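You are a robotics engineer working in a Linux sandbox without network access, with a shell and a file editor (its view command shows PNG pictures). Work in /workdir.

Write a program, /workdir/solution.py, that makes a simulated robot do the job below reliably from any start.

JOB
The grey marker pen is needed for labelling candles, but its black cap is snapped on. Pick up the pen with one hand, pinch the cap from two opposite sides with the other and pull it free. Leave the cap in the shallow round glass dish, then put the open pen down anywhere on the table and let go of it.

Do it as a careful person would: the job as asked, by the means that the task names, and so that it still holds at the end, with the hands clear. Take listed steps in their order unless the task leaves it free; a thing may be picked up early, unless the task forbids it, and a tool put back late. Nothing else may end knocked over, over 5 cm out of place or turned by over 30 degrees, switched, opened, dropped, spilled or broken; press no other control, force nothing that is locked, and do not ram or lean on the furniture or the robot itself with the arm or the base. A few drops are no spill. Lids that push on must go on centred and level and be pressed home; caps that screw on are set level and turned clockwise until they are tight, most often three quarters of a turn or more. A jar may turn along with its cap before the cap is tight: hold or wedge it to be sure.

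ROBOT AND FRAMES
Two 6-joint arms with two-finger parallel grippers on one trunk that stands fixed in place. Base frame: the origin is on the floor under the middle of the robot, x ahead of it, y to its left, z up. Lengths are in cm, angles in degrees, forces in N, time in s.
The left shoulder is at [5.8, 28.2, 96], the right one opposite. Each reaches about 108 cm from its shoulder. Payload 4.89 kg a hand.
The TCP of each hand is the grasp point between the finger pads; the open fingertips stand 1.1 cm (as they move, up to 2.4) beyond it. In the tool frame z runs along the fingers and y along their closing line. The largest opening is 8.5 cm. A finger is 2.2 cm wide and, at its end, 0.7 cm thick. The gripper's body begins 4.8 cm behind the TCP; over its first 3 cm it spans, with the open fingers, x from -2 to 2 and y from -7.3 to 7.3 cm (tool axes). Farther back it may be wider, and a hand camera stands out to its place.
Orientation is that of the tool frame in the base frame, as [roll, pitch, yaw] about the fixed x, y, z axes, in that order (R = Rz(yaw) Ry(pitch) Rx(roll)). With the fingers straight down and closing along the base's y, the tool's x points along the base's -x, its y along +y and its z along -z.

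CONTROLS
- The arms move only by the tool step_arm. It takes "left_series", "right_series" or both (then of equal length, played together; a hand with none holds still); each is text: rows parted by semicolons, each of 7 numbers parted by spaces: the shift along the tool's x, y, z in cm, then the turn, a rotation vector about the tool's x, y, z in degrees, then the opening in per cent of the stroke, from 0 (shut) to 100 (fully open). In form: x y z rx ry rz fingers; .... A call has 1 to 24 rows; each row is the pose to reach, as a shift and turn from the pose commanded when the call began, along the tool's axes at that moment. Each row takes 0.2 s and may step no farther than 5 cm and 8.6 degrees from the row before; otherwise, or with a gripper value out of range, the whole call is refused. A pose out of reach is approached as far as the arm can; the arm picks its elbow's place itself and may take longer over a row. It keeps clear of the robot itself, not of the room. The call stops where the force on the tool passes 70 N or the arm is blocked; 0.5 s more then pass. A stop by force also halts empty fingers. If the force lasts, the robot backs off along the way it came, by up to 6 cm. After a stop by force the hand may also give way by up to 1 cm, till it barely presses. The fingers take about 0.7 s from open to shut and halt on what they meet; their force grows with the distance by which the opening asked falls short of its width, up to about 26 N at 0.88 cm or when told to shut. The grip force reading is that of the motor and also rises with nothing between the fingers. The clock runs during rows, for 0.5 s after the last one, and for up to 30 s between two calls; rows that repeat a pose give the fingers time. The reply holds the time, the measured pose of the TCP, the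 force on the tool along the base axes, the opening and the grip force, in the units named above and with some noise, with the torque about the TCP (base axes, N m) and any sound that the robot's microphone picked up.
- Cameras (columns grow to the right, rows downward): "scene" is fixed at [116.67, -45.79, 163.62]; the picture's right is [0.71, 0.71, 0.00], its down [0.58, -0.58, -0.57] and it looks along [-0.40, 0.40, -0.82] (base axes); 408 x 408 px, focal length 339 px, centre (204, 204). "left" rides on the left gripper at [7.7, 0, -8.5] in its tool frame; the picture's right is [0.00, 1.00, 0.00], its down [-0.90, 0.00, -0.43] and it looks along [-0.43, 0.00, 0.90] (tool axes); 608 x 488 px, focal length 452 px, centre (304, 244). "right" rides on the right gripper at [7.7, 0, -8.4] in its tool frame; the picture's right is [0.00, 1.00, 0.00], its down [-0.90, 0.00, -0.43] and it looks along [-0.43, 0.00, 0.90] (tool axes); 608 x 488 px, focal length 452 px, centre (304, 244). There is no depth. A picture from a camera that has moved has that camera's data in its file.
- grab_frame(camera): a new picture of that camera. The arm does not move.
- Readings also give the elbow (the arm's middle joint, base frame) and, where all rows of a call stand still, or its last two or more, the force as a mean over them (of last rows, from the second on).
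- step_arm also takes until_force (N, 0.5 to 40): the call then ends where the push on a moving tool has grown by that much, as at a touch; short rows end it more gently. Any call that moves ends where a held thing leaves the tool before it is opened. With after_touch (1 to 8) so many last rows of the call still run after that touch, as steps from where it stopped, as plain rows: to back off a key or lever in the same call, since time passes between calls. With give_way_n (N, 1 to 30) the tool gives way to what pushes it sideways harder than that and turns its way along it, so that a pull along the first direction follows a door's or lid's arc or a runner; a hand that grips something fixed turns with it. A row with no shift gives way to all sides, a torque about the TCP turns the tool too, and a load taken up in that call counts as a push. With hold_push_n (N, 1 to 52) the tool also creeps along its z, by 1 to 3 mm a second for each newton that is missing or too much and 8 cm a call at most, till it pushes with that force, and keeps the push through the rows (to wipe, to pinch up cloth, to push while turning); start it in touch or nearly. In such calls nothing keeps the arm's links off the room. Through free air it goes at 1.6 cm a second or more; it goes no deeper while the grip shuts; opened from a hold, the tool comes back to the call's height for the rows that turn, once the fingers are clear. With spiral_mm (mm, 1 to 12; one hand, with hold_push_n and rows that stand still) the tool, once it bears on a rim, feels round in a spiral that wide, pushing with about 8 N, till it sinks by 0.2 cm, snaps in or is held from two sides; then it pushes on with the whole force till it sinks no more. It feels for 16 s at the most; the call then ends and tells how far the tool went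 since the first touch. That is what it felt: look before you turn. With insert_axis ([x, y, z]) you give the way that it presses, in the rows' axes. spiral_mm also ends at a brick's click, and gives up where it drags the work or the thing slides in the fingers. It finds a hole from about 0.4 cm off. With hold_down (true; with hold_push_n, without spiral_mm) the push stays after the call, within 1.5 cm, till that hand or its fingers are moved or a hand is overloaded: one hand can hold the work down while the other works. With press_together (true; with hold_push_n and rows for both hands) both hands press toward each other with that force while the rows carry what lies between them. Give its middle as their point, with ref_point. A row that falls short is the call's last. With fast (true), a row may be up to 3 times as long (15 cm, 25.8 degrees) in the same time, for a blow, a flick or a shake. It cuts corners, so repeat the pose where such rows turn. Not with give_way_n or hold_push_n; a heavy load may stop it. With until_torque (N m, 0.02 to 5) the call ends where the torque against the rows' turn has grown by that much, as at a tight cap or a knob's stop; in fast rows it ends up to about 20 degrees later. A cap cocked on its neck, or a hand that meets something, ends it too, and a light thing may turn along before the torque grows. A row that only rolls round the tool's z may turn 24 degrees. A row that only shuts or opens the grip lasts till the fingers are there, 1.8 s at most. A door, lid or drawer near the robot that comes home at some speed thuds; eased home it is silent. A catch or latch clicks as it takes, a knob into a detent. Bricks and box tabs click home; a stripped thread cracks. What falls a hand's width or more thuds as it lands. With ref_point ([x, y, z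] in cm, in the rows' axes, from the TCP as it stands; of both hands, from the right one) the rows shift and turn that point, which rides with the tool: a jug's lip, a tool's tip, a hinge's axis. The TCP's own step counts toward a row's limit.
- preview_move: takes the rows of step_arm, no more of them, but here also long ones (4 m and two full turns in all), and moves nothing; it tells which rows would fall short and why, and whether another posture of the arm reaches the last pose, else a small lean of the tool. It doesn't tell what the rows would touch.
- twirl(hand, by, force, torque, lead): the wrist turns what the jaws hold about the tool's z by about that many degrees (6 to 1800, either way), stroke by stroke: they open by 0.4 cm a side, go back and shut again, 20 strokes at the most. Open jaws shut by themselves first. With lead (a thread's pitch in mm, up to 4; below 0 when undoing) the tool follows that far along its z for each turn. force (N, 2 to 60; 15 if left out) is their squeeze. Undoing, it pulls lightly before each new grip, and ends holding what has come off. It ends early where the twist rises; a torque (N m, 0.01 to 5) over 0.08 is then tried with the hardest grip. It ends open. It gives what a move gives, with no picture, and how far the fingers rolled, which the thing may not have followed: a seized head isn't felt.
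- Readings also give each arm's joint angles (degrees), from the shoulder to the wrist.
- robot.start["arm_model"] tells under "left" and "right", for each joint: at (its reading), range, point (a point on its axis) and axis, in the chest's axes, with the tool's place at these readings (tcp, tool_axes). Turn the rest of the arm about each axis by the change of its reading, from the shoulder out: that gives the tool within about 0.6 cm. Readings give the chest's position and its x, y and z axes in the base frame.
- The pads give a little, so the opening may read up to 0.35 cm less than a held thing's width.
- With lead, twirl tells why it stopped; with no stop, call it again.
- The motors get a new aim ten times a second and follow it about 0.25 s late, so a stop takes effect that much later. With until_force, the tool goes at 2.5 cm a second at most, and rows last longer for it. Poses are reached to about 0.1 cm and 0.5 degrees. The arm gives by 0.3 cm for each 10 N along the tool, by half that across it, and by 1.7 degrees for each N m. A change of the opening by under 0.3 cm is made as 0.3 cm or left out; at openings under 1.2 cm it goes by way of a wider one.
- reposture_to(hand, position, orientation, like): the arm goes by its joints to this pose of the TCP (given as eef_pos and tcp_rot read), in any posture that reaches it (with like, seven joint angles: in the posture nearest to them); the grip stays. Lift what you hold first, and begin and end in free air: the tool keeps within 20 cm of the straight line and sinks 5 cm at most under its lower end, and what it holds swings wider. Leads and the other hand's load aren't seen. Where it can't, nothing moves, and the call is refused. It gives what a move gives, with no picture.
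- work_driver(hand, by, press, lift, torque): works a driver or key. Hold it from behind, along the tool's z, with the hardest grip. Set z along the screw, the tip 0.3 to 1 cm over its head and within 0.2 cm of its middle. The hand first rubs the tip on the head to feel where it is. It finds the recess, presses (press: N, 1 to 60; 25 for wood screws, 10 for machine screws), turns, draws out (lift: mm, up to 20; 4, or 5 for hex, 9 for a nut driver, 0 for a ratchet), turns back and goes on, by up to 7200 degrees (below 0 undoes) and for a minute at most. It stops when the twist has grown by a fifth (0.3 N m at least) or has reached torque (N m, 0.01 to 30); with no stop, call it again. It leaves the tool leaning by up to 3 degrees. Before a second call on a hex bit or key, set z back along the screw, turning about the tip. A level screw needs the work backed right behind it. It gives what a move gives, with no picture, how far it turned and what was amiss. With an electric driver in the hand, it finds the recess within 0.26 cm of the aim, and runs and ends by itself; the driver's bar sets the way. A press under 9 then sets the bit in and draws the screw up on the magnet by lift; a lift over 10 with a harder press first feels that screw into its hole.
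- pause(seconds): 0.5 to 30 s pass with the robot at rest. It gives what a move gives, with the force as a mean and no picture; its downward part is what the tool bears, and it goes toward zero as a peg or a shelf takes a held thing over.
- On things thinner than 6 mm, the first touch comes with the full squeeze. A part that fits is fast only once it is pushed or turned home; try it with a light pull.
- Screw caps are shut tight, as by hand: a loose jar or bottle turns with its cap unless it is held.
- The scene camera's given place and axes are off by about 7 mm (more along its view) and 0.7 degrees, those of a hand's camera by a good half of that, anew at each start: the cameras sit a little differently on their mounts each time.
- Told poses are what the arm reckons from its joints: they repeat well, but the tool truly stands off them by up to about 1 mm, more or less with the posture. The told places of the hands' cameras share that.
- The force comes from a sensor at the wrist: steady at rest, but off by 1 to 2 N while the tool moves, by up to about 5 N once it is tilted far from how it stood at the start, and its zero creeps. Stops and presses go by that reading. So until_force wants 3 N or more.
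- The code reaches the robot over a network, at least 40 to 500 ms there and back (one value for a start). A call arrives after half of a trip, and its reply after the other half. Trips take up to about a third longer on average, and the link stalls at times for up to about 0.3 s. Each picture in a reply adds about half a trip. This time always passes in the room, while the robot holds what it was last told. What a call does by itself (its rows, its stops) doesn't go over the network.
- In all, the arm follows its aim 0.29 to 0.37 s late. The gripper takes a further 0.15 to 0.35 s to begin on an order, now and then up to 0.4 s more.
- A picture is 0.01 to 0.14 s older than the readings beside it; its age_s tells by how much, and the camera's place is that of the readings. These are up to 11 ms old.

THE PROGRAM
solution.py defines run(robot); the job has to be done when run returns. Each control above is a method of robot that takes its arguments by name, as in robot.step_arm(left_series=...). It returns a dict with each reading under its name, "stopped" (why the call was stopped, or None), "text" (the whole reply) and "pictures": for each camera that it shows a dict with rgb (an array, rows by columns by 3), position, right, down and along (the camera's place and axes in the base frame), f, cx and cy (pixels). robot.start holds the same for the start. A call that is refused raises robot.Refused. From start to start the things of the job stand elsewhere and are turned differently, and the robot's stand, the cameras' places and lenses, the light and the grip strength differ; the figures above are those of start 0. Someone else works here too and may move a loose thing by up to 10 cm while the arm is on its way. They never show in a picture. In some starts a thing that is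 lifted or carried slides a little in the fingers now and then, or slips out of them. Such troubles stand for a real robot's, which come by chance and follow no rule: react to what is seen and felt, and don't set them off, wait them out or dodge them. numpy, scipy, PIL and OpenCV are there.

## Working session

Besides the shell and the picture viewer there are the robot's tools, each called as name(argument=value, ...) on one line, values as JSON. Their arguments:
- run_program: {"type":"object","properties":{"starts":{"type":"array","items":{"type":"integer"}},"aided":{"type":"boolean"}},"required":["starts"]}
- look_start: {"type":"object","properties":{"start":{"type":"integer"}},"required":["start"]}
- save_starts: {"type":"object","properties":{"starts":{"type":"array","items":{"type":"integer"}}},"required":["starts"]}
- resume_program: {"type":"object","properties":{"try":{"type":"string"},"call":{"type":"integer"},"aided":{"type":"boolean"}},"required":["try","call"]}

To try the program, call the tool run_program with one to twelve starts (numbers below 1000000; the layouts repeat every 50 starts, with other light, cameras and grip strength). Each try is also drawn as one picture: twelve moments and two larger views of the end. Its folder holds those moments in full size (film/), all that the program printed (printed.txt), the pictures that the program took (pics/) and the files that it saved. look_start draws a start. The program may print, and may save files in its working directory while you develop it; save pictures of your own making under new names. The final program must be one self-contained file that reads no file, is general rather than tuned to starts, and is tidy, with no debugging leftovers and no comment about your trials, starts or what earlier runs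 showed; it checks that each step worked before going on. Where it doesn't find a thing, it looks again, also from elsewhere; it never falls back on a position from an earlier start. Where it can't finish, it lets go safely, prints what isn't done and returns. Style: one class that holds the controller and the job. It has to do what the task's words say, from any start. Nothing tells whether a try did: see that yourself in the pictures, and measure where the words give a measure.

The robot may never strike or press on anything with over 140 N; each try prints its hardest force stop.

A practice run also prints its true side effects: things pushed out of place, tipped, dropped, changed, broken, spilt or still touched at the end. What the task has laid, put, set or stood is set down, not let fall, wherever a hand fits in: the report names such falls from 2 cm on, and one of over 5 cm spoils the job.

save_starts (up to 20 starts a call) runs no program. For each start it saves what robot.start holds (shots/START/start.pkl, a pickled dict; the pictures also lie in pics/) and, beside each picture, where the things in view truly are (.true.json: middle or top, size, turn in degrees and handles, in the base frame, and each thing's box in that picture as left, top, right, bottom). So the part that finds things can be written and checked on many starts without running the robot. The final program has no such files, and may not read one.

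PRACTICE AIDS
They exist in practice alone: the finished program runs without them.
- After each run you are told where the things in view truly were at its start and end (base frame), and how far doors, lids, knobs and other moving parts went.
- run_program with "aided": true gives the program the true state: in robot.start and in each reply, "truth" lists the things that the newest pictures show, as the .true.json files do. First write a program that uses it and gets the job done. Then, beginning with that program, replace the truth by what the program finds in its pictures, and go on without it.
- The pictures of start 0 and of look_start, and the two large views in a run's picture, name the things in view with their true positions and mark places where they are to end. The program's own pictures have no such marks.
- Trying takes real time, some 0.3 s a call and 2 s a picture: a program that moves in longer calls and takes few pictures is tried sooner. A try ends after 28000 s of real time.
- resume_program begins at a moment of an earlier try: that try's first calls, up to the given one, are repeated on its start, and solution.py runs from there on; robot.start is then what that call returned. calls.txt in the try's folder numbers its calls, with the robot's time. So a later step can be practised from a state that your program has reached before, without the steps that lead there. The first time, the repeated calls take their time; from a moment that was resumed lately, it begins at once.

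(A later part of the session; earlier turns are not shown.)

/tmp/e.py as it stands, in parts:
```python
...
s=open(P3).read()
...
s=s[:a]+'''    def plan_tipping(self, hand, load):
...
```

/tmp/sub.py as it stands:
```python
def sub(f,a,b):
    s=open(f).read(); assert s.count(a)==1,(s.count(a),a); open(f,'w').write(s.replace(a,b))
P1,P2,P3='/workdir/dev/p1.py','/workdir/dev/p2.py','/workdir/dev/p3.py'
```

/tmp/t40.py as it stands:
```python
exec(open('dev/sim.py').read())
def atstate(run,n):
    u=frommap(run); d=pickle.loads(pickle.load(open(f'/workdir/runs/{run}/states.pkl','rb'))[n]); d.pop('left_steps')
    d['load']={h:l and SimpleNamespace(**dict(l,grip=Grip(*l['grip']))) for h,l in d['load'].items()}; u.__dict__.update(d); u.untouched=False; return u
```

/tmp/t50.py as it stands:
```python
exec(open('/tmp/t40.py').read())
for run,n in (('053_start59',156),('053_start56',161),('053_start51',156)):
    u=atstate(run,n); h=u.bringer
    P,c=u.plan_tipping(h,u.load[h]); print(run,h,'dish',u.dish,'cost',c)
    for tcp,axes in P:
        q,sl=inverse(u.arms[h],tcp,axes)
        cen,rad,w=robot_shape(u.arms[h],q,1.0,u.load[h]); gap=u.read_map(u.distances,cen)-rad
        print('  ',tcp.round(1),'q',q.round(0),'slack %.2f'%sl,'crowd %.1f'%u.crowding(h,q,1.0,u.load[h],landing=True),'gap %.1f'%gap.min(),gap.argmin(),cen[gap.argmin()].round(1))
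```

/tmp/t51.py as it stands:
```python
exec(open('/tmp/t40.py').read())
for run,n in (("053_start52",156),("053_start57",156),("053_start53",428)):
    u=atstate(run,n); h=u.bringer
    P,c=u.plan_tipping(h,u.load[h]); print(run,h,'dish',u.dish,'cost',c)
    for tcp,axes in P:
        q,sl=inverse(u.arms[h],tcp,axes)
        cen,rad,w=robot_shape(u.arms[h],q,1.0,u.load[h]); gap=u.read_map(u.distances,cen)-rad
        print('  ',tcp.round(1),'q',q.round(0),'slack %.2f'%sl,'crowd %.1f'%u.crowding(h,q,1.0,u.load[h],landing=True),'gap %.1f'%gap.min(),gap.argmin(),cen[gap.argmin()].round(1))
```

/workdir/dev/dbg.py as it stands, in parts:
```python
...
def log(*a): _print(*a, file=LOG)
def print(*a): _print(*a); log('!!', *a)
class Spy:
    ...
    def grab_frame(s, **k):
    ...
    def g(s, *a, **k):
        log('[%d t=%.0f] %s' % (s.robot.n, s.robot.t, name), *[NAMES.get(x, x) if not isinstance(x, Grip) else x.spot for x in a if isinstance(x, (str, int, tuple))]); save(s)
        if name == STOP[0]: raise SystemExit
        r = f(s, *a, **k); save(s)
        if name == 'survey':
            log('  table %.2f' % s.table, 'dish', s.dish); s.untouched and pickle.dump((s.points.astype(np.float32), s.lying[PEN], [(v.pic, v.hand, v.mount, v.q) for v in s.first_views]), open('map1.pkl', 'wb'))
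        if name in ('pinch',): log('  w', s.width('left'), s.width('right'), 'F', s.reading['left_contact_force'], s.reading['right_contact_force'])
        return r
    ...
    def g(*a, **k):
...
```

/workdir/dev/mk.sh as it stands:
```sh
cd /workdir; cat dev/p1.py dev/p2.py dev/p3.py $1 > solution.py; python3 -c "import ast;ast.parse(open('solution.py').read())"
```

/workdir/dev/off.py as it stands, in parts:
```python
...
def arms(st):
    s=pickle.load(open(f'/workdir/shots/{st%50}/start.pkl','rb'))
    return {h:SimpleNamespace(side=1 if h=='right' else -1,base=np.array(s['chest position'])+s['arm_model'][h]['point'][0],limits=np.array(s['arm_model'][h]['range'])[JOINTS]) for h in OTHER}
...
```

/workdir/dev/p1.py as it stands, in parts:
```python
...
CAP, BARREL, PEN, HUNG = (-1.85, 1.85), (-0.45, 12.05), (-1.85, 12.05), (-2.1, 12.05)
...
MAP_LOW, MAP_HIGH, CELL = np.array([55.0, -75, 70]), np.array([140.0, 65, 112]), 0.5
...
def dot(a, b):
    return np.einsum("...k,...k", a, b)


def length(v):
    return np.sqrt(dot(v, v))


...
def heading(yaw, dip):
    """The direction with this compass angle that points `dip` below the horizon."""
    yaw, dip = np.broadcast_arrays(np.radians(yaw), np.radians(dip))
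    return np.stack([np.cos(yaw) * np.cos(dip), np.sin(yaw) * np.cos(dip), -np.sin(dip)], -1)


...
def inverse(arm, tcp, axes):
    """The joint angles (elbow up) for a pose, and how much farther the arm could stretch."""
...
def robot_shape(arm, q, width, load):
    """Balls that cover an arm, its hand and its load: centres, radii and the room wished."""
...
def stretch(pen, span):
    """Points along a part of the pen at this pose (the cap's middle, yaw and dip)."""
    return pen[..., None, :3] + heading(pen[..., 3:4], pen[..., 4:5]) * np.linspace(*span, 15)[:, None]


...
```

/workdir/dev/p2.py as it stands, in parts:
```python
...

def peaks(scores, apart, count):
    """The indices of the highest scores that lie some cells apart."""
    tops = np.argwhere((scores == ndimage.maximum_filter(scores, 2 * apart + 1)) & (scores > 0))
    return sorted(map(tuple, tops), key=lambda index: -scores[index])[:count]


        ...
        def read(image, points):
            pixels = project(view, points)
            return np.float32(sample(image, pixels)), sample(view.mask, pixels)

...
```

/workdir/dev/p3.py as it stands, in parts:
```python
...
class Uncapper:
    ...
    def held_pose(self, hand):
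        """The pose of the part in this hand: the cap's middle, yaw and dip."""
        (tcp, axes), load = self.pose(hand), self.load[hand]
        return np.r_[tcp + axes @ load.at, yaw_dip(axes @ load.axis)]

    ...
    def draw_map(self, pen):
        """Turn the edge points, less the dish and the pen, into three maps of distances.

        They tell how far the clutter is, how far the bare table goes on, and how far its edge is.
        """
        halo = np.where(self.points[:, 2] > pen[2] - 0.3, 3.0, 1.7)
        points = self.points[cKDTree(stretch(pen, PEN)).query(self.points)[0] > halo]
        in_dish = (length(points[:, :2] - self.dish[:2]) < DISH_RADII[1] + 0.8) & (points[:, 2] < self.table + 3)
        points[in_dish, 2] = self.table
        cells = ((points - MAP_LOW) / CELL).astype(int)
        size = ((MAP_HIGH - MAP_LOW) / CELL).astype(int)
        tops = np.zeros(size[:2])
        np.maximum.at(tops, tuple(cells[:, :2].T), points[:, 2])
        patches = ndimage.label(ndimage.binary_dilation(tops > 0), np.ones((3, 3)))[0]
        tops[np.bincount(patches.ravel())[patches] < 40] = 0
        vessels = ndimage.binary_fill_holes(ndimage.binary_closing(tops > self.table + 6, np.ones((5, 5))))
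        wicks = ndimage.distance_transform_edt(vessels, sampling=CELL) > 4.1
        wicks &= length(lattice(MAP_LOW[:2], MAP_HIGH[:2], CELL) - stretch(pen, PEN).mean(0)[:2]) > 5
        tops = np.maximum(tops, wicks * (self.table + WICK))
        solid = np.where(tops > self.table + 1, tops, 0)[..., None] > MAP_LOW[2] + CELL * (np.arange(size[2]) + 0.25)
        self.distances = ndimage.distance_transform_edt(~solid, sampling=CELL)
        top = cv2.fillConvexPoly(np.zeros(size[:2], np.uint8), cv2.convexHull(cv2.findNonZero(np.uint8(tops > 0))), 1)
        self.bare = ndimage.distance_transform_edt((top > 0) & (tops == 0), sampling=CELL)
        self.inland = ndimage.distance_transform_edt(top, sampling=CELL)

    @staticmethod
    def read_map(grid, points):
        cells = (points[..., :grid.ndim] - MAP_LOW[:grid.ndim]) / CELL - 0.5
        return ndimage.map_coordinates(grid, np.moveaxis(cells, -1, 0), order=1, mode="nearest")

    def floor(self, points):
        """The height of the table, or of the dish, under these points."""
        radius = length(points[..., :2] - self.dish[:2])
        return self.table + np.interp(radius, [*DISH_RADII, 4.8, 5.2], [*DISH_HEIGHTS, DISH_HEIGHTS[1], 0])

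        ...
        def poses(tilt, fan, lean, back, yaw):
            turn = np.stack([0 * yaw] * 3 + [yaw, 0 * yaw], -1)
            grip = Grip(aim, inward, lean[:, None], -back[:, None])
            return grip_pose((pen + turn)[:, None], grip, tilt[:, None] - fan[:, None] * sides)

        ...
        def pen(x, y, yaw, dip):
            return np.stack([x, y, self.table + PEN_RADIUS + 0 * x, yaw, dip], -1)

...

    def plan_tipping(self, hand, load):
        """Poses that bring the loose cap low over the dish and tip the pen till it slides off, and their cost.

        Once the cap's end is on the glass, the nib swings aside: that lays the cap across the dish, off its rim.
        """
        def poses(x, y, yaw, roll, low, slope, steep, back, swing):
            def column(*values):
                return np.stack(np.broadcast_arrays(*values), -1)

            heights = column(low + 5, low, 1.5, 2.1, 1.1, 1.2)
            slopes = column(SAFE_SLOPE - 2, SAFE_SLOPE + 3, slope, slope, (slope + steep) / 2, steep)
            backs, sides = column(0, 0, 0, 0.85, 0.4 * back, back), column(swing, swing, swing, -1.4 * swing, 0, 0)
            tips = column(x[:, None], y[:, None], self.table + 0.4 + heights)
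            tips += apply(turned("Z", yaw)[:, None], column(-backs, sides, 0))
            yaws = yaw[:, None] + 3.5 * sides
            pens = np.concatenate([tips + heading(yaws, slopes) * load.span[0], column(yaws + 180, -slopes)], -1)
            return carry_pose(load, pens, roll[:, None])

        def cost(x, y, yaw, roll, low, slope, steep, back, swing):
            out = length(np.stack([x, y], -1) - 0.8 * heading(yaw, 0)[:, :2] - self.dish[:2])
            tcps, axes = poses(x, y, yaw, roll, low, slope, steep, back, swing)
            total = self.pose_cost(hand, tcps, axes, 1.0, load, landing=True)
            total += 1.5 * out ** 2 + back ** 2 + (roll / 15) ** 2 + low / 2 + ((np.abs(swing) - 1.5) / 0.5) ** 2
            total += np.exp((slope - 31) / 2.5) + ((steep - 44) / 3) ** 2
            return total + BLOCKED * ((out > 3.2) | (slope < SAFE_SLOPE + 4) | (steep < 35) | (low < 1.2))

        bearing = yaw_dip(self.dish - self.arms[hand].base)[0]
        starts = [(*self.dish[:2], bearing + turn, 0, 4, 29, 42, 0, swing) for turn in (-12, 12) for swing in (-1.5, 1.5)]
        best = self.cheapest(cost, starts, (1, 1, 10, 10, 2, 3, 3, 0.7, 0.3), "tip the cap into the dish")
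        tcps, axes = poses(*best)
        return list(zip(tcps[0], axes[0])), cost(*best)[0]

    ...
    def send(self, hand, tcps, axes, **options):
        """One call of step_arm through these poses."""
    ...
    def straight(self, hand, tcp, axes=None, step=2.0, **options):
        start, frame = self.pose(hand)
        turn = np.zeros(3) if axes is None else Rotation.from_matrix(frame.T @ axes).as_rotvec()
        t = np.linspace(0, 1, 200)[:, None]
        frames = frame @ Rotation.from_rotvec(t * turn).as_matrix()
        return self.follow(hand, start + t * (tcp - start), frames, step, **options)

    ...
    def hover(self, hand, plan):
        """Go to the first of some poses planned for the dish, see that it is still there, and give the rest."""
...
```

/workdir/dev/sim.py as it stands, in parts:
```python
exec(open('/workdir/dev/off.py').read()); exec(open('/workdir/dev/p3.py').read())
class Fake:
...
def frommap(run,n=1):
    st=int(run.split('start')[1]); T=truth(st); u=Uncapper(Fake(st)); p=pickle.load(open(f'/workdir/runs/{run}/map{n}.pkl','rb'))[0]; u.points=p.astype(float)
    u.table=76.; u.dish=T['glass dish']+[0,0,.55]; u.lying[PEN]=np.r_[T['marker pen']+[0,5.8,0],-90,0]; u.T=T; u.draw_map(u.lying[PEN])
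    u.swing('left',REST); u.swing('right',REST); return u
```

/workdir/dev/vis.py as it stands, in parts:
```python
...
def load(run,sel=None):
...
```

View /tmp/m.png

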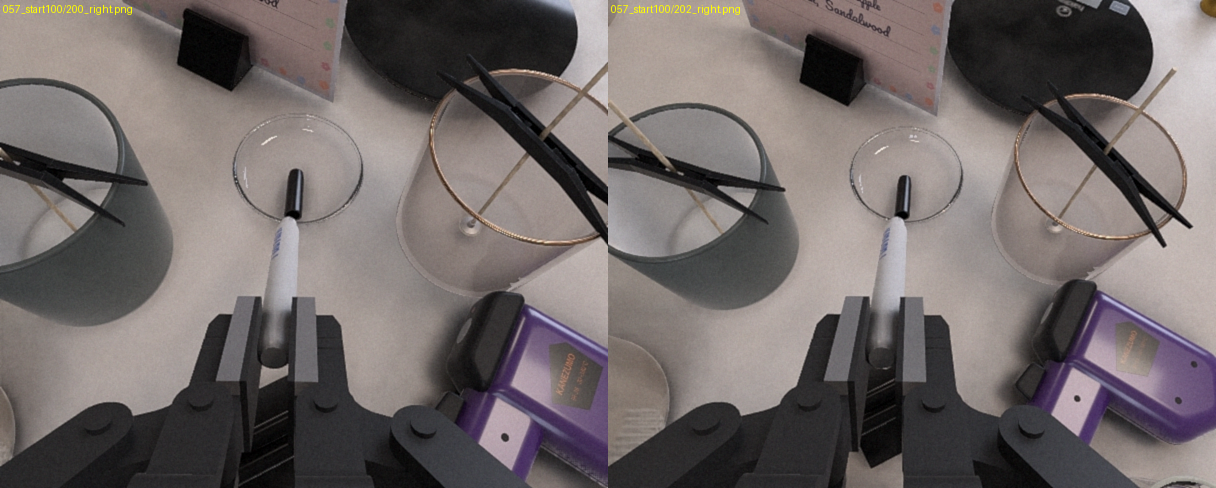

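```bash
cd /workdir; cat > dev/x2.py <<'E'
RESUME[:]=['057_start100',154]
def tr(s,tag):
    r=s.robot.grab_frame(camera=H); T={t['name']:t for t in r['truth']}; c=T.get('marker cap'); p=s.held_pose(H); ax=heading(*p[3:])
    log('!!',tag,c and (c['centre'],c['yaw'],c['tilt']),'seat',p,'slid',c and round(dot(p[:3]-c['centre'],ax),2),'out',c and length(np.array(c['centre'])[:2]-s.dish[:2]).round(1))
H='right'
def act(s):
    (above, tipped, swung, *steeper) = s.hover(H,s.plan_tipping)
    s.straight(H,*above,.8); tr(s,'above')
    s.load[H].span=BARREL
    s.straight(H,*tipped,.8); tr(s,'tipped')
    s.straight(H,*swung,.4); tr(s,'swung')
    for tcp,axes in steeper:
        s.straight(H,tcp,axes,.8); tr(s,'steeper')
        back = heading(*s.held_pose(H)[3:])
        s.send(H, tcp + np.outer([1.5, 1.5, 0, 0], back), np.array([axes] * 4)); tr(s,'jog')
ACT[0]=act
E
sh dev/mk.sh "dev/dbg.py dev/x2.py"
```

```text
(no output)
```

resume_program(try="057_start100", call=154, aided=true)

```text
start 100: the program ran to its end; ended at 346 s after 19 calls; force stops 0; side effects: marker is still touched; picture: runs/058_start100/film.png
truly, at the start (base frame, cm): marker pen middle [97.0, 7.2, 85.0], turned 0.0 degrees; glass dish middle [117.0, -17.2, 76.7], turned -83.0 degrees; round scale power key middle [81.2, -31.2, 77.8], slid to -0.0 (shut 0.0, open 0.1); round scale tare key middle [81.4, -22.7, 77.8], slid to -0.0 (shut 0.0, open 0.1); bar spoon middle [92.1, -43.9, 88.8], turned -116.0 degrees; round scale middle [87.7, -27.1, 76.9], turned -92.0 degrees; shallow plastic cup middle [81.8, -52.1, 77.1], turned -90.0 degrees; small steel jug middle [91.1, -49.2, 81.1], turned 67.0 degrees; tall steel jug middle [90.7, -8.6, 82.1], turned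 -29.0 degrees; card stand middle [102.0, -24.8, 77.7], turned -34.0 degrees; marker cap middle [96.9, 13.0, 85.0], turned 0.0 degrees; glass beaker middle [103.6, -40.4, 79.6], turned -80.0 degrees; thermometer trigger middle [107.5, -31.7, 77.9], slid to -0.0 (shut 0.0, open 0.5); white candle jar middle [104.1, -49.4, 81.1], turned -90.0 degrees; wick holder middle [105.6, -9.7, 86.5], turned -78.0 degrees; infrared thermometer middle [107.4, -36.7, 77.9], turned -90.0 degrees
truly, at the end (base frame, cm): marker pen middle [110.2, -20.6, 83.5], turned 6.0 degrees; glass dish middle [117.0, -17.2, 76.7], turned -83.0 degrees; card stand middle [102.0, -24.8, 77.7], turned -34.0 degrees; wick holder middle [105.6, -9.7, 86.5], turned -78.0 degrees; thermometer trigger middle [107.5, -31.7, 77.9], slid to -0.0 (shut 0.0, open 0.5); wick middle [105.5, -9.5, 84.5], turned -90.0 degrees; marker cap middle [114.5, -18.2, 77.5], turned 37.0 degrees; wick holder middle [119.2, -28.8, 85.6], turned -116.0 degrees; wick middle [119.1, -28.8, 84.4], turned -90.0 degrees; grey candle jar middle [105.5, -9.5, 81.1], turned -90.0 degrees; infrared thermometer middle [107.4, -36.7, 77.9], turned -90.0 degrees; pink candle jar middle [119.1, -28.8, 80.6], turned -90.0 degrees; tall steel jug middle [90.7, -8.6, 82.1], turned -29.0 degrees; round scale middle [87.7, -27.1, 76.9], turned -92.0 degrees; laminated recipe card middle [123.6, -6.5, 83.8], turned -90.0 degrees; card stand middle [123.5, -6.7, 77.7], turned -90.0 degrees
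truly, parts that move: round scale power key slides from 0 (shut) to 1 (open) mm: -0 at the start, -0 to -0 on the way, -0 at the end; round scale tare key slides from 0 (shut) to 1 (open) mm: -0 at the start, -0 to -0 on the way, -0 at the end; thermometer trigger slides from 0 (shut) to 5 (open) mm: -0 at the start, -0 to -0 on the way, -0 at the end
end calls 173 t 345 cpu 4
```

```bash
cd /workdir; grep "^!!\|plan" runs/058_start100/log.txt | cut -c1-200; grep -h "plan tip\|truth.*cap" runs/051_start0/log.txt | tail -3
```

```text
  plan tip the cap into the dish [115.77 -17.66  28.29   1.85   5.06  29.31  45.94   0.7   -1.35] cost 16.5
!! above ([114.8, -19.5, 81.7], 9.0, 126) seat [ 114.64  -19.56   82.25 -156.44  -24.01] slid 0.38 out 3.1
!! tipped ([114.9, -19.5, 78.3], 11.0, 132) seat [ 114.76  -19.56   78.89 -156.51  -29.31] slid 0.42 out 3.1
!! swung ([114.0, -17.7, 77.9], 39.0, 130) seat [ 112.6   -17.49   79.48 -144.95  -29.45] slid 1.67 out 3.0
!! steeper ([114.5, -18.4, 78.0], 11.0, 134) seat [ 114.12  -18.6    78.85 -151.91  -37.15] slid 0.86 out 2.7
!! jog ([114.5, -18.2, 77.5], 35.0, 111) seat [ 114.    -18.56   78.69 -151.52  -37.84] slid 1.22 out 2.6
!! steeper ([114.5, -18.2, 77.5], 37.0, 111) seat [ 113.88  -18.7    79.1  -151.6   -46.07] slid 1.7 out 2.6
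!! jog ([114.5, -18.2, 77.5], 37.0, 111) seat [ 113.86  -18.63   79.17 -151.81  -45.66] slid 1.73 out 2.6
!! end calls 173 t 345 cpu 4
  plan tip the cap into the dish [117.27 -17.02  20.4    2.19   3.47  27.99  40.4    1.32] cost 12.0
      truth 359 marker cap [115.6 -17.7  85. ] -102.0 121
      truth 365 marker cap [115.4 -17.6  77. ] -68.0 90
```

```bash
cd /workdir; python3 - <<'E'
exec(open('/tmp/sub.py').read())
sub(P3,'heights = column(low + 5, low, 1.5, 2.1, 1.1, 1.2)','heights = column(low + 5, low, 1.5, 2.5, 1.1, 1.2)')
sub(P3,'column(0, 0, 0, 0.85, 0.4 * back, back)','column(0, 0, 0, 1.6, 0.4 * back, back)')
sub(P3,'np.exp((slope - 31) / 2.5) + ((steep - 44) / 3) ** 2','((slope - 32) / 2) ** 2 + ((steep - 44) / 3) ** 2')
E
sh dev/mk.sh; sed 's/for run,n in .*/for run,n in (("057_start100",154),("057_start106",161)):/' /tmp/t50.py > /tmp/t51.py; python3 /tmp/t51.py;  sh dev/mk.sh "dev/dbg.py dev/x2.py"
```

```text
057_start100 right dish [116.96 -17.23  77.25] cost 17.62837540897858
   [103.3 -24.7  91.2] q [ -4.  71.  54. 199.  63. 170.] slack 8.84 crowd 1.8 gap 1.1 49 [ 80.  -48.   86.1]
   [103.7 -24.5  87.4] q [ -4.  73.  53. 194.  64. 168.] slack 8.54 crowd 4.8 gap 0.2 49 [ 80.1 -47.6  84.6]
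   [104.4 -24.2  85.3] q [ -3.  72.  51. 185.  66. 165.] slack 8.01 crowd 4.8 gap 0.3 49 [ 80.9 -46.8  85.7]
   [102.7 -24.3  86.3] q [ -6.  70.  53. 181.  53. 157.] slack 8.70 crowd 1.4 gap 1.3 49 [ 80.  -50.4  87.1]
   [105.1 -23.5  86.5] q [ -3.  70.  48. 171.  63. 159.] slack 7.03 crowd 4.8 gap 0.2 49 [ 82.4 -47.   90.5]
   [106. -23.  88.] q [ -2.  70.  42. 157.  67. 157.] slack 5.47 crowd 2.4 gap 0.6 54 [ 82.  -31.7  95.6]
057_start106 left dish [120.52  -2.2   77.21] cost 27.69444632583962
   [106.2   5.7  90.5] q [ 10.  86.  23. 184.  78. 174.] slack 1.63 crowd 1.6 gap 3.0 28 [96.8  9.8 89.8]
   [106.7   5.6  86.8] q [ 10.  88.  20. 178.  79. 173.] slack 1.20 crowd 5.4 gap 0.5 10 [99.   2.7 88.5]
   [107.8   5.1  86.2] q [ 10.  90.   9. 160.  80. 171.] slack 0.26 crowd 4.9 gap 0.4 7 [105.    4.   87.2]
   [106.    5.   87.2] q [  8.  84.  22. 163.  66. 162.] slack 1.45 crowd 3.9 gap 0.5 1 [106.   4.  86.]
   [107.5   4.8  86.5] q [ 10.  89.   9. 154.  75. 167.] slack 0.25 crowd 3.6 gap 0.6 6 [106.4   3.8  86.8]
   [107.2   5.   87.3] q [ 10.  87.  11. 150.  75. 166.] slack 0.36 crowd 2.9 gap 0.5 33 [116.3   0.2  78.6]
```

resume_program(try="057_start100", call=154, aided=true)

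```text
start 100: the program ran to its end; ended at 345 s after 19 calls; force stops 0; side effects: marker is still touched; picture: runs/059_start100/film.png
truly, at the start (base frame, cm): marker pen middle [97.0, 7.2, 85.0], turned 0.0 degrees; glass dish middle [117.0, -17.2, 76.7], turned -83.0 degrees; round scale power key middle [81.2, -31.2, 77.8], slid to -0.0 (shut 0.0, open 0.1); round scale tare key middle [81.4, -22.7, 77.8], slid to -0.0 (shut 0.0, open 0.1); bar spoon middle [92.1, -43.9, 88.8], turned -116.0 degrees; round scale middle [87.7, -27.1, 76.9], turned -92.0 degrees; shallow plastic cup middle [81.8, -52.1, 77.1], turned -90.0 degrees; small steel jug middle [91.1, -49.2, 81.1], turned 67.0 degrees; tall steel jug middle [90.7, -8.6, 82.1], turned -29.0 degrees; card stand middle [102.0, -24.8, 77.7], turned -34.0 degrees; marker cap middle [96.9, 13.0, 85.0], turned 0.0 degrees; glass beaker middle [103.6, -40.4, 79.6], turned -80.0 degrees; thermometer trigger middle [107.5, -31.7, 77.9], slid to -0.0 (shut 0.0, open 0.5); white candle jar middle [104.1, -49.4, 81.1], turned -90.0 degrees; wick holder middle [105.6, -9.7, 86.5], turned -78.0 degrees; infrared thermometer middle [107.4, -36.7, 77.9], turned -90.0 degrees
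truly, at the end (base frame, cm): marker pen middle [110.2, -20.6, 83.3], turned 7.0 degrees; glass dish middle [117.0, -17.2, 76.7], turned -83.0 degrees; card stand middle [102.0, -24.8, 77.7], turned -34.0 degrees; wick holder middle [105.6, -9.7, 86.5], turned -78.0 degrees; thermometer trigger middle [107.5, -31.7, 77.9], slid to -0.0 (shut 0.0, open 0.5); wick middle [105.5, -9.5, 84.5], turned -90.0 degrees; marker cap middle [114.3, -18.2, 77.4], turned 74.0 degrees; wick holder middle [119.2, -28.8, 85.6], turned -116.0 degrees; wick middle [119.1, -28.8, 84.4], turned -90.0 degrees; grey candle jar middle [105.5, -9.5, 81.1], turned -90.0 degrees; infrared thermometer middle [107.4, -36.7, 77.9], turned -90.0 degrees; pink candle jar middle [119.1, -28.8, 80.6], turned -90.0 degrees; tall steel jug middle [90.7, -8.6, 82.1], turned -29.0 degrees; round scale middle [87.7, -27.1, 76.9], turned -92.0 degrees; laminated recipe card middle [123.6, -6.5, 83.8], turned -90.0 degrees; card stand middle [123.5, -6.7, 77.7], turned -90.0 degrees
truly, parts that move: round scale power key slides from 0 (shut) to 1 (open) mm: -0 at the start, -0 to -0 on the way, -0 at the end; round scale tare key slides from 0 (shut) to 1 (open) mm: -0 at the start, -0 to -0 on the way, -0 at the end; thermometer trigger slides from 0 (shut) to 5 (open) mm: -0 at the start, -0 to -0 on the way, -0 at the end
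end calls 173 t 344 cpu 5
```

```bash
cd /workdir; grep "^!!\|plan" runs/059_start100/log.txt | cut -c1-200
```

```text
  plan tip the cap into the dish [115.63 -17.75  28.61   1.89   5.13  30.66  44.89   0.3   -1.37] cost 16.7
!! above ([114.7, -19.6, 81.8], 9.0, 126) seat [ 114.49  -19.65   82.38 -155.98  -24.03] slid 0.43 out 3.3
!! tipped ([115.0, -19.4, 78.0], 12.0, 138) seat [ 114.63  -19.63   78.97 -156.01  -30.52] slid 0.86 out 2.9
!! swung ([114.3, -18.2, 77.4], 74.0, 109) seat [ 111.85  -17.87   79.92 -144.7   -30.64] slid 2.83 out 2.8
!! steeper ([114.3, -18.2, 77.4], 74.0, 109) seat [ 114.05  -18.65   78.78 -151.59  -37.63] slid 1.19 out 2.8
!! jog ([114.3, -18.2, 77.4], 74.0, 109) seat [ 114.02  -18.6    78.75 -151.38  -38.05] slid 1.18 out 2.8
!! steeper ([114.3, -18.2, 77.4], 74.0, 109) seat [ 114.16  -18.65   79.11 -151.22  -44.67] slid 1.44 out 2.8
!! jog ([114.3, -18.2, 77.4], 74.0, 109) seat [ 113.94  -18.58   79.01 -151.47  -45.26] slid 1.49 out 2.8
!! end calls 173 t 344 cpu 5
```

```bash
cd /workdir; cat > /tmp/t52.py <<'E'
import sys,re,time
src=open('/workdir/dev/sim.py').read()
exec(open('/tmp/t40.py').read())
import inspect,textwrap
full=open('/workdir/dev/p3.py').read()
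a=full.index('    def plan_tipping'); b=full.index('    @staticmethod\n    def dish_cost')
base=textwrap.dedent(full[a:b]).replace("tcps, axes = poses(*best)","tcps, axes = poses(*best); BEST[:]=best[:,0]")
BEST=[]
variants={'cur':[], 'k0':[('3.5 * sides','0 * sides'),('0.8 * heading','1.2 * heading'),('1.5 * out','2.5 * out')],
 'k2':[('3.5 * sides','2 * sides'),('0.8 * heading','1.2 * heading'),('1.5 * out','2.5 * out')],
 'k35':[('0.8 * heading','1.2 * heading'),('1.5 * out','2.5 * out')]}
cases=[('057_start100',154),('057_start106',161),('057_start101',None),('053_start59',156),('053_start52',156),('053_start57',156),('053_start53',428),('051_start0',None),('051_start4',None),('051_start8',None)]
for run,n in cases:
    if n is None: n=int(re.findall(r'\[(\d+) t=\d+\] tip_cap',open(f'runs/{run}/log.txt').read())[-1])
    u=atstate(run,n); h=u.bringer; print(run,h)
    for name,subs in variants.items():
        s=base
        for x,y in subs: assert x in s; s=s.replace(x,y)
        exec(s); P,c=plan_tipping(u,h,u.load[h]); B=np.array(BEST)
        d=B[:2]-1.35*heading(B[2],0)[:2]-u.dish[:2]; gaps=[]
        for tcp,axes in P:
            q,sl=inverse(u.arms[h],tcp,axes); cen,rad,w=robot_shape(u.arms[h],q,1.0,u.load[h]); gaps.append((u.read_map(u.distances,cen)-rad).min())
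        print('   %4s cost %.1f d %.1f gap %.1f'%(name,c,length(d),min(gaps)),B[2:].round(1))
E
sh dev/mk.sh; time python3 /tmp/t52.py
```

```text
057_start100 right
    cur cost 17.6 d 2.8 gap 0.2 [28.6  2.3  5.1 30.7 44.8  0.3 -1.4]
     k0 cost 24.2 d 2.3 gap 0.0 [28.8  0.6  5.  30.5 46.1  0.6  1.5]
     k2 cost 25.9 d 2.4 gap 0.0 [27.1  1.6  5.1 30.1 45.4  0.4  1.5]
    k35 cost 26.4 d 2.5 gap 0.0 [28.2  3.3  4.9 29.9 45.3  0.6 -1.3]
057_start106 left
    cur cost 27.6 d 3.5 gap 0.4 [-27.2  -3.2   4.3  33.8  40.7   1.5   1.5]
     k0 cost 39.4 d 3.3 gap 0.3 [-22.6  -2.9   4.3  33.3  40.9   1.5   1.7]
     k2 cost 40.9 d 3.3 gap 0.3 [-26.6  17.8   4.1  32.6  40.7   1.5   1.5]
    k35 cost 42.3 d 3.3 gap 0.2 [-26.5  -3.1   4.3  33.3  40.5   1.5   1.3]
057_start101 left
    cur cost 11.9 d 1.8 gap 0.5 [-36.6  -0.1   3.8  32.8  41.1   1.3   1.5]
     k0 cost 14.9 d 1.0 gap 0.3 [-26.7  -1.8   4.2  35.1  41.6   1.2   1.7]
     k2 cost 14.7 d 0.7 gap 0.4 [-24.1  -4.3   4.8  34.7  41.2   1.3   1.5]
    k35 cost 15.1 d 0.8 gap 0.4 [-26.4  -3.7   5.   34.8  41.5   1.3   1.3]
053_start59 left
    cur cost 12.2 d 1.8 gap 0.7 [-30.   -2.4   4.1  32.9  40.8   1.4   1.5]
     k0 cost 15.9 d 1.3 gap 0.4 [-21.6  -4.4   3.9  33.4  40.8   1.5   1.5]
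     k2 cost 15.1 d 1.5 gap 0.3 [-27.6  -2.3   4.   32.7  40.8   1.5   1.5]
    k35 cost 16.0 d 1.6 gap 0.5 [-28.9  -2.7   3.9  32.6  40.7   1.5   1.5]
053_start52 left
    cur cost 9.2 d 1.5 gap 0.3 [-46.8   3.3   3.3  32.9  44.1   0.1   1.6]
     k0 cost 11.3 d 0.2 gap 0.3 [-5.6  2.6  4.7 34.5 44.1  0.  -1. ]
     k2 cost 9.6 d 0.1 gap 0.5 [-4.3  3.1  4.7 34.1 44.1  0.  -1.4]
    k35 cost 9.2 d 0.1 gap 0.5 [-3.1  3.7  4.8 33.8 44.1  0.  -1.6]
053_start57 left
    cur cost 5.2 d 0.8 gap 1.1 [-48.4   1.6   3.4  32.3  44.    0.    1.5]
     k0 cost 7.5 d 0.5 gap 0.3 [-50.4   4.    3.7  32.7  44.    0.   -1.3]
     k2 cost 5.8 d 0.3 gap 0.7 [-47.5   1.5   3.5  32.4  44.    0.    1.4]
    k35 cost 5.6 d 0.4 gap 1.0 [-48.5   1.9   3.4  32.4  44.    0.    1.5]
053_start53 right
    cur cost 5.5 d 0.9 gap 0.8 [19.8  3.3  4.4 32.1 44.1  0.2 -1.5]
     k0 cost 6.7 d 0.5 gap 0.5 [20.3  1.6  4.3 32.1 44.   0.3  1.4]
     k2 cost 6.0 d 0.5 gap 0.5 [18.6  2.8  4.  32.1 44.1  0.3 -1.5]
    k35 cost 6.2 d 0.5 gap 0.5 [19.5  3.3  4.2 32.1 44.2  0.4 -1.5]
051_start0 right
    cur cost 8.4 d 1.5 gap 0.5 [22.6  2.7  3.5 32.2 41.5  0.9 -1.4]
     k0 cost 10.6 d 1.0 gap 0.4 [21.2  2.1  3.3 32.3 40.5  1.3  1.4]
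     k2 cost 11.1 d 1.0 gap 0.4 [19.8  3.   3.3 31.9 40.1  1.4 -1.5]
    k35 cost 10.5 d 1.0 gap 0.4 [21.2  3.   3.2 32.4 40.5  1.3 -1.4]
051_start4 right
    cur cost 7.6 d 1.4 gap 1.0 [19.4  3.9  1.4 32.  40.7  1.1 -1.5]
     k0 cost 10.3 d 0.9 gap 0.6 [17.8  1.5  1.2 32.3 40.1  1.3 -1.2]
     k2 cost 9.1 d 0.8 gap 1.1 [18.3  3.4  1.4 32.  40.   1.4 -1.4]
    k35 cost 9.2 d 0.8 gap 1.0 [19.3  4.2  1.7 32.  39.9  1.4 -1.5]
051_start8 right
    cur cost 5.6 d 0.8 gap 1.6 [22.3  1.8  4.2 32.  43.4  0.3 -1.5]
     k0 cost 7.0 d 0.5 gap 0.5 [22.1 -0.5  3.9 32.1 43.   0.4 -1.2]
     k2 cost 6.0 d 0.4 gap 1.1 [21.9  0.9  4.1 32.  43.1  0.5 -1.5]
    k35 cost 6.0 d 0.4 gap 1.3 [21.8  1.9  4.1 32.  43.1  0.5 -1.5]
real	1m9.096s
user	1m8.146s
sys	0m1.088s
```

```bash
cd /workdir; cat > /tmp/t53.py <<'E'
exec(open('/tmp/t40.py').read())
ims=[]
for run in ('057_start100','051_start0'):
    u=frommap(run); top=((u.distances==0).sum(-1)*CELL+MAP_LOW[2]-76).clip(0,25)
    im=cv2.applyColorMap(np.uint8(top*10),cv2.COLORMAP_TURBO)[::-1,::-1]; im=cv2.resize(im,None,fx=3,fy=3,interpolation=0)
    for x in range(60,140,10): cv2.putText(im,str(x),(0,int((140-x)*6)),0,.4,(255,255,255))
    for y in range(-70,70,10): cv2.putText(im,str(y),(int((65-y)*6),505),0,.4,(255,255,255))
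    ims.append(im)
cv2.imwrite('/tmp/m.png',np.vstack(ims))
E
python3 /tmp/t53.py
```

```text
(no output)
```

View /tmp/m.png

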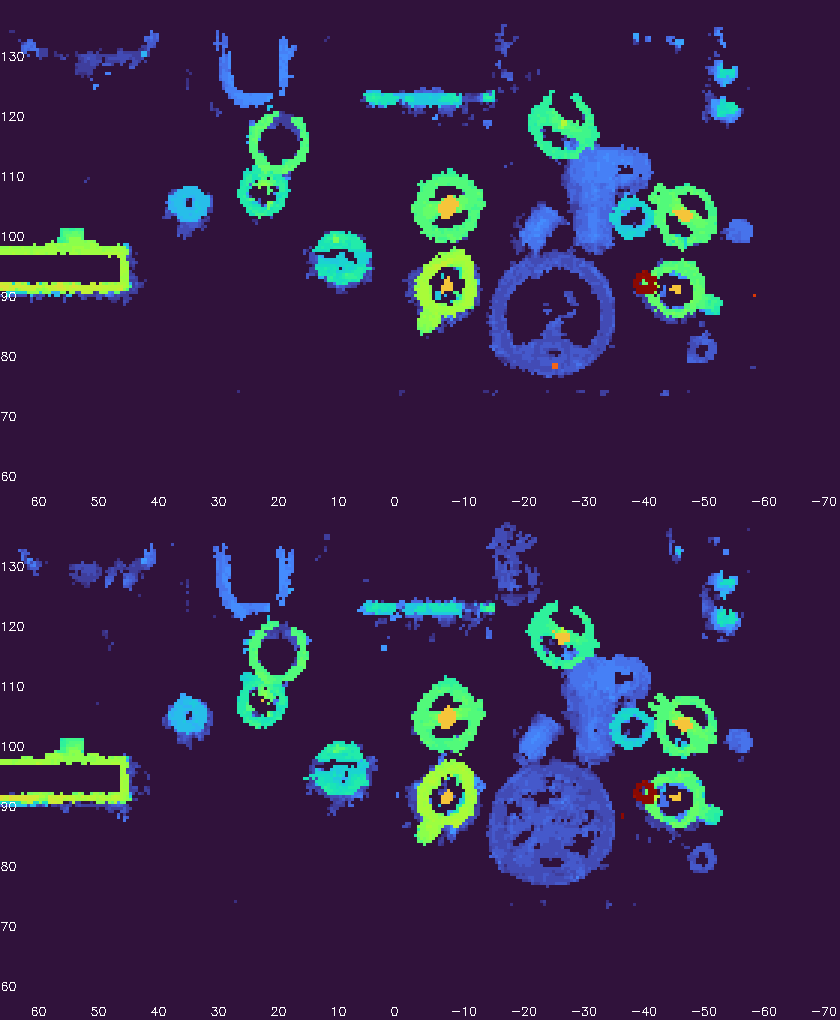

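```bash
cd /workdir; cat > /tmp/t54.py <<'E'
exec(open('/tmp/t40.py').read())
import glob
runs=[p.split('/')[-2] for p in sorted(glob.glob('runs/0[345]*/map1.pkl'))][-60:]
clouds={}
for run in runs:
    m=pickle.load(open(f'runs/{run}/map1.pkl','rb'))
    if len(m)<2: continue
    pts=m[0].astype(float); pen=m[1]; off=np.r_[np.round((pen[0]-97)/5)*5,np.round((pen[1]-8)/5)*5,0]
    clouds[run]=(pts,off)
print(len(clouds))
trees={r:cKDTree((p-o)[::3]) for r,(p,o) in clouds.items()}
names=list(clouds); rows=[]
for run,(pts,off) in clouds.items():
    cells=((pts-MAP_LOW)/1.0).astype(int); g=np.zeros(((MAP_HIGH-MAP_LOW)/1.0).astype(int),bool); g[tuple(cells.T)]=1
    lab,n=ndimage.label(ndimage.binary_dilation(g,np.ones((3,3,3))) if 0 else g,np.ones((3,3,3))); L=lab[tuple(cells.T)]
    cnt=np.bincount(L); vox=np.bincount(lab.ravel())
    for k in range(1,n+1):
        p=pts[L==k]
        if cnt[k]<400 and p[:,2].max()>80 and p[:,0].mean()<125:
            top=p[p[:,2].argmax()]-off
            real=np.mean([trees[r].query(top)[0]<1.0 for r in names[::2] if r!=run])
            rows.append((real,cnt[k],vox[k],run,top.round(0)))
import collections
for lo,hi in ((0,.15),(.15,.5),(.5,1.1)):
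    R=[r for r in rows if lo<=r[0]<hi]; print('real share',lo,hi,len(R),'cnt pct',np.percentile([r[1] for r in R],[10,50,75,90,97,100]),'vox',np.percentile([r[2] for r in R],[10,50,75,90,97,100]))
    print(collections.Counter(tuple((r[4]//4*4).astype(int).tolist()) for r in R).most_common(14))
pickle.dump(rows,open('/tmp/rows.pkl','wb'))
E
time python3 /tmp/t54.py
```

```text
54
real share 0 0.15 231 cnt pct [  1.    7.   12.   20.   36.1 162. ] vox [ 1.   2.   2.5  4.   6.  14. ]
[((112, 8, 80), 10), ((100, 44, 80), 7), ((68, -40, 84), 6), ((88, 48, 80), 6), ((52, -4, 100), 5), ((80, -56, 80), 4), ((80, -28, 100), 4), ((88, -52, 80), 4), ((84, 40, 80), 4), ((84, 48, 80), 4), ((76, -24, 96), 4), ((92, -68, 100), 3), ((96, -68, 100), 3), ((88, 60, 80), 3)]
real share 0.15 0.5 86 cnt pct [  1.     8.5   20.75  36.5   78.45 242.  ] vox [ 1.   2.   3.   5.   8.9 24. ]
[((92, -48, 96), 19), ((112, 8, 80), 15), ((112, 16, 80), 6), ((92, -16, 80), 5), ((92, -52, 80), 3), ((108, 16, 88), 3), ((120, 12, 80), 3), ((116, -32, 80), 2), ((88, -16, 80), 2), ((100, -60, 80), 2), ((116, 8, 84), 2), ((116, 8, 80), 2), ((120, 12, 84), 1), ((88, -52, 80), 1)]
real share 0.5 1.1 167 cnt pct [  8.    52.    85.   201.   329.18 389.  ] vox [ 2.  5.  9. 20. 23. 25.]
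[((104, -16, 92), 45), ((100, -60, 80), 35), ((104, -56, 88), 19), ((104, -56, 84), 14), ((104, -56, 80), 12), ((92, -48, 92), 6), ((92, -52, 100), 5), ((92, -56, 80), 4), ((92, -52, 80), 4), ((92, -48, 100), 3), ((92, -48, 96), 3), ((100, -16, 80), 2), ((92, -20, 84), 2), ((92, -20, 80), 2)]
real	0m3.508s
user	0m3.063s
sys	0m0.318s
```

```bash
cd /workdir; cat > /tmp/t55.py <<'E'
exec(open('/tmp/t54.py').read().split("names=list")[0])
import time,collections
names=list(clouds)
for R,K in ((2.5,15),(2.5,30),(3,30),(3,50)):
    lostreal=collections.Counter(); keptfalse=0; lostfalse=0; t0=time.time(); worst=[]
    for run,(pts,off) in list(clouds.items())[::2]:
        hi=pts[pts[:,2]>79]; tree=cKDTree(pts); keep=tree.query(hi,[K],distance_upper_bound=R)[0][:,0]<R
        lost=hi[~keep]; lost=lost[lost[:,0]<125]; kt=cKDTree(hi[keep])
        real=np.mean([trees[r].query(lost-off)[0]<1.0 for r in names[::2] if r!=run],0)
        lostfalse+=len(set(map(tuple,(lost[real<.15]//3).astype(int))))
        for p in lost[real>.3]:
            d=kt.query(p)[0]
            if d>1.5: lostreal[tuple(((p-off)//3*3).astype(int).tolist())]+=1; worst.append((round(d,1),run,(p-off).round(0).tolist()))
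        k=hi[keep]; k=k[(k[:,0]<125)&(k[:,2]>82)][::3]; real=np.mean([trees[r].query(k-off,distance_upper_bound=3)[0]<2.5 for r in names[::4] if r!=run],0)
        keptfalse+=len(set(map(tuple,(k[real<.1]//3).astype(int))))
    print(R,K,'lostfalse',lostfalse,'keptfalse',keptfalse,'lostreal',lostreal.most_common(8),sorted(worst)[-3:],'t %.0f'%(time.time()-t0),len(pts))
E
time python3 /tmp/t55.py
```

```text
54
2.5 15 lostfalse 152 keptfalse 21 lostreal [((90, -51, 93), 14), ((99, -15, 81), 10), ((90, -48, 96), 7), ((99, -15, 78), 6), ((93, -51, 78), 6), ((105, -15, 90), 5), ((90, -48, 93), 4), ((90, -51, 96), 4)] [(4.2, '048_start10', [105.0, -15.0, 92.0]), (4.2, '048_start10', [105.0, -15.0, 92.0]), (4.3, '057_start100', [93.0, -48.0, 96.0])] t 14 279397
2.5 30 lostfalse 237 keptfalse 11 lostreal [((105, -15, 90), 76), ((93, -51, 81), 33), ((93, -51, 78), 32), ((102, -60, 78), 26), ((90, -51, 90), 24), ((90, -51, 93), 21), ((90, -48, 96), 19), ((96, -15, 81), 14)] [(4.9, '051_start4', [93.0, -48.0, 96.0]), (5.0, '051_start4', [93.0, -48.0, 96.0]), (5.1, '051_start4', [93.0, -48.0, 96.0])] t 19 279397
3 30 lostfalse 153 keptfalse 12 lostreal [((105, -15, 90), 48), ((93, -51, 81), 20), ((102, -60, 78), 16), ((90, -51, 93), 15), ((99, -15, 81), 10), ((93, -51, 78), 9), ((102, -57, 81), 7), ((90, -48, 96), 7)] [(4.2, '048_start10', [105.0, -15.0, 92.0]), (4.2, '048_start10', [105.0, -15.0, 92.0]), (4.3, '057_start100', [93.0, -48.0, 96.0])] t 19 279397
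3 50 lostfalse 209 keptfalse 10 lostreal [((105, -15, 90), 266), ((102, -57, 81), 42), ((93, -51, 81), 32), ((102, -60, 78), 26), ((90, -48, 96), 26), ((90, -51, 96), 25), ((102, -54, 81), 24), ((90, -51, 90), 24)] [(4.9, '051_start4', [93.0, -48.0, 96.0]), (5.0, '051_start4', [93.0, -48.0, 96.0]), (5.1, '051_start4', [93.0, -48.0, 96.0])] t 25 279397
real	1m17.904s
user	1m17.755s
sys	0m0.324s
```

```bash
cd /workdir; python3 - <<'E'
exec(open('/tmp/sub.py').read())
sub(P3,'- 0.8 * heading(yaw, 0)[:, :2] - self.dish[:2])','- 1.2 * heading(yaw, 0)[:, :2] - self.dish[:2])')
sub(P3,'total += 1.5 * out ** 2 + back ** 2','total += 2 * out ** 2 + back ** 2')
sub(P3,'(out > 3.2) | (slope','(out > 3.6) | (slope')
sub(P2,'''def peaks(scores''','''def without_strays(points, table):
    """The points less those that stand nearly alone; over a tall thing these may be a wick or a stem, and stay."""
    dense = cKDTree(points).query(points, [15], distance_upper_bound=2.5)[0][:, 0] < 2.5
    tall = cKDTree(points[dense & (points[:, 2] > table + 6), :2])
    return np.r_[points[dense], points[~dense][tall.query(points[~dense, :2])[0] < 4]]


def peaks(scores''')
sub(P3,'''        points = self.points[cKDTree(stretch(pen, PEN)).query(self.points)[0] > halo]
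''','''        points = without_strays(self.points[cKDTree(stretch(pen, PEN)).query(self.points)[0] > halo], self.table)
''')
E
sh dev/mk.sh; python3 /tmp/t53.py; sed -i "s/^variants=.*/variants={'cur':[]}; zz={/; s/^ 'k35'.*/ }/" /tmp/t52.py; python3 /tmp/t52.py
```

```text
057_start100 right
    cur cost 6.6 d 0.4 gap 0.8 [14.4  6.3  5.6 32.  43.   0.5 -1.5]
057_start106 left
    cur cost 36.9 d 3.4 gap 0.3 [-27.   -3.3   4.3  33.6  40.3   1.4   1.5]
057_start101 left
    cur cost 14.7 d 1.6 gap 0.4 [-36.4  -0.1   3.7  32.8  40.8   1.4   1.5]
053_start59 left
    cur cost 15.0 d 1.6 gap 0.5 [-29.1  -2.6   4.   32.7  40.7   1.5   1.5]
053_start52 left
    cur cost 9.1 d 0.1 gap 0.5 [-3.2  3.7  4.8 33.8 44.1  0.  -1.5]
053_start57 left
    cur cost 5.6 d 0.4 gap 1.1 [-48.4   1.8   3.4  32.4  44.    0.    1.5]
053_start53 right
    cur cost 6.1 d 0.6 gap 0.6 [19.5  3.3  4.3 32.1 44.2  0.3 -1.5]
051_start0 right
    cur cost 10.1 d 1.1 gap 0.4 [21.5  3.   3.3 32.3 40.7  1.2 -1.4]
051_start4 right
    cur cost 9.0 d 0.9 gap 1.0 [19.2  4.3  1.6 32.  40.1  1.3 -1.5]
051_start8 right
    cur cost 6.0 d 0.4 gap 1.3 [21.7  1.9  4.1 32.  43.2  0.4 -1.5]
```

View /tmp/m.png

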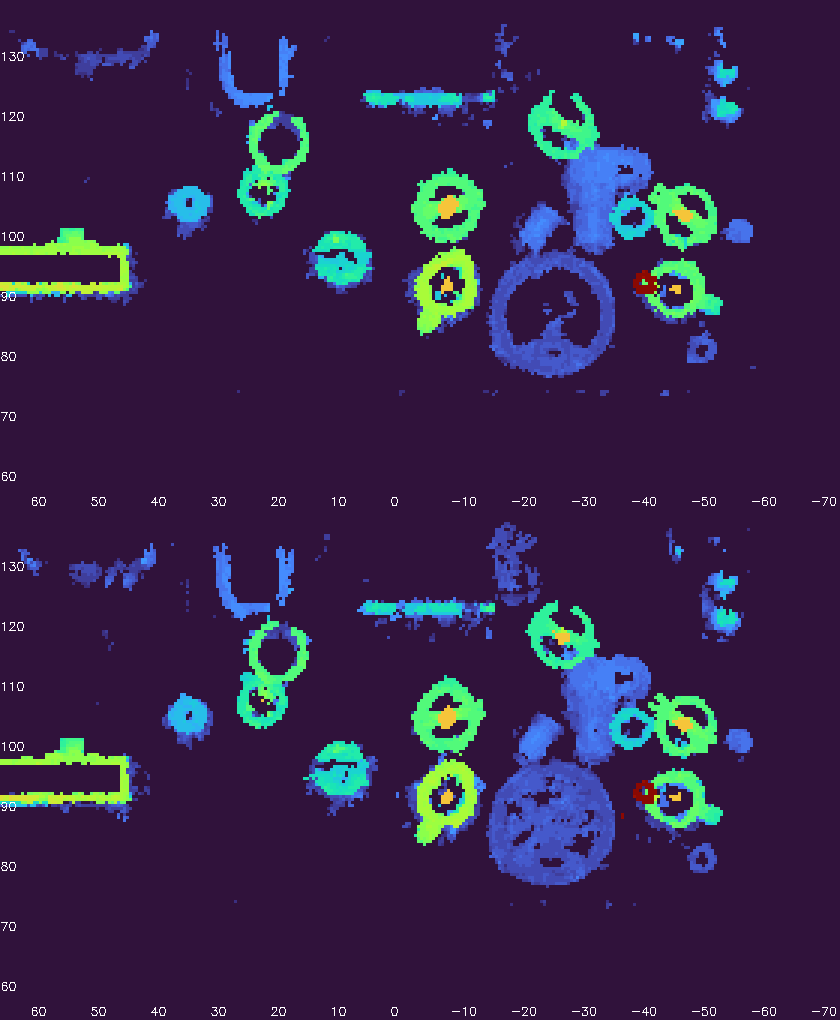

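```bash
cd /workdir; sh dev/mk.sh "dev/dbg.py dev/x2.py"
```

```text
(no output)
```

resume_program(try="057_start100", call=154, aided=true)

```text
start 100: the program ran to its end; ended at 343 s after 18 calls; force stops 0; side effects: marker is still touched; picture: runs/060_start100/film.png
truly, at the start (base frame, cm): marker pen middle [97.0, 7.2, 85.0], turned 0.0 degrees; glass dish middle [117.0, -17.2, 76.7], turned -83.0 degrees; round scale power key middle [81.2, -31.2, 77.8], slid to -0.0 (shut 0.0, open 0.1); round scale tare key middle [81.4, -22.7, 77.8], slid to -0.0 (shut 0.0, open 0.1); bar spoon middle [92.1, -43.9, 88.8], turned -116.0 degrees; round scale middle [87.7, -27.1, 76.9], turned -92.0 degrees; shallow plastic cup middle [81.8, -52.1, 77.1], turned -90.0 degrees; small steel jug middle [91.1, -49.2, 81.1], turned 67.0 degrees; tall steel jug middle [90.7, -8.6, 82.1], turned -29.0 degrees; card stand middle [102.0, -24.8, 77.7], turned -34.0 degrees; marker cap middle [96.9, 13.0, 85.0], turned 0.0 degrees; glass beaker middle [103.6, -40.4, 79.6], turned -80.0 degrees; thermometer trigger middle [107.5, -31.7, 77.9], slid to -0.0 (shut 0.0, open 0.5); white candle jar middle [104.1, -49.4, 81.1], turned -90.0 degrees; wick holder middle [105.6, -9.7, 86.5], turned -78.0 degrees; infrared thermometer middle [107.4, -36.7, 77.9], turned -90.0 degrees
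truly, at the end (base frame, cm): marker pen middle [111.6, -18.6, 83.1], turned -2.0 degrees; glass dish middle [117.0, -17.2, 76.7], turned -83.0 degrees; wick holder middle [105.6, -9.7, 86.5], turned -78.0 degrees; wick middle [105.5, -9.5, 84.5], turned -90.0 degrees; card stand middle [102.0, -24.8, 77.7], turned -34.0 degrees; grey candle jar middle [105.5, -9.5, 81.1], turned -90.0 degrees; marker cap middle [116.2, -17.2, 76.9], turned 63.0 degrees; thermometer trigger middle [107.5, -31.7, 77.9], slid to -0.0 (shut 0.0, open 0.5); wick holder middle [119.2, -28.8, 85.6], turned -116.0 degrees; wick middle [119.1, -28.8, 84.4], turned -90.0 degrees; pink candle jar middle [119.1, -28.8, 80.6], turned -90.0 degrees; infrared thermometer middle [107.4, -36.7, 77.9], turned -90.0 degrees; tall steel jug middle [90.7, -8.6, 82.1], turned -29.0 degrees; laminated recipe card middle [123.6, -6.5, 83.8], turned -90.0 degrees; round scale middle [87.7, -27.1, 76.9], turned -92.0 degrees; card stand middle [123.5, -6.7, 77.7], turned -90.0 degrees
truly, parts that move: round scale power key slides from 0 (shut) to 1 (open) mm: -0 at the start, -0 to -0 on the way, -0 at the end; round scale tare key slides from 0 (shut) to 1 (open) mm: -0 at the start, -0 to -0 on the way, -0 at the end; thermometer trigger slides from 0 (shut) to 5 (open) mm: -0 at the start, -0 to -0 on the way, -0 at the end
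end calls 172 t 342 cpu 6
```

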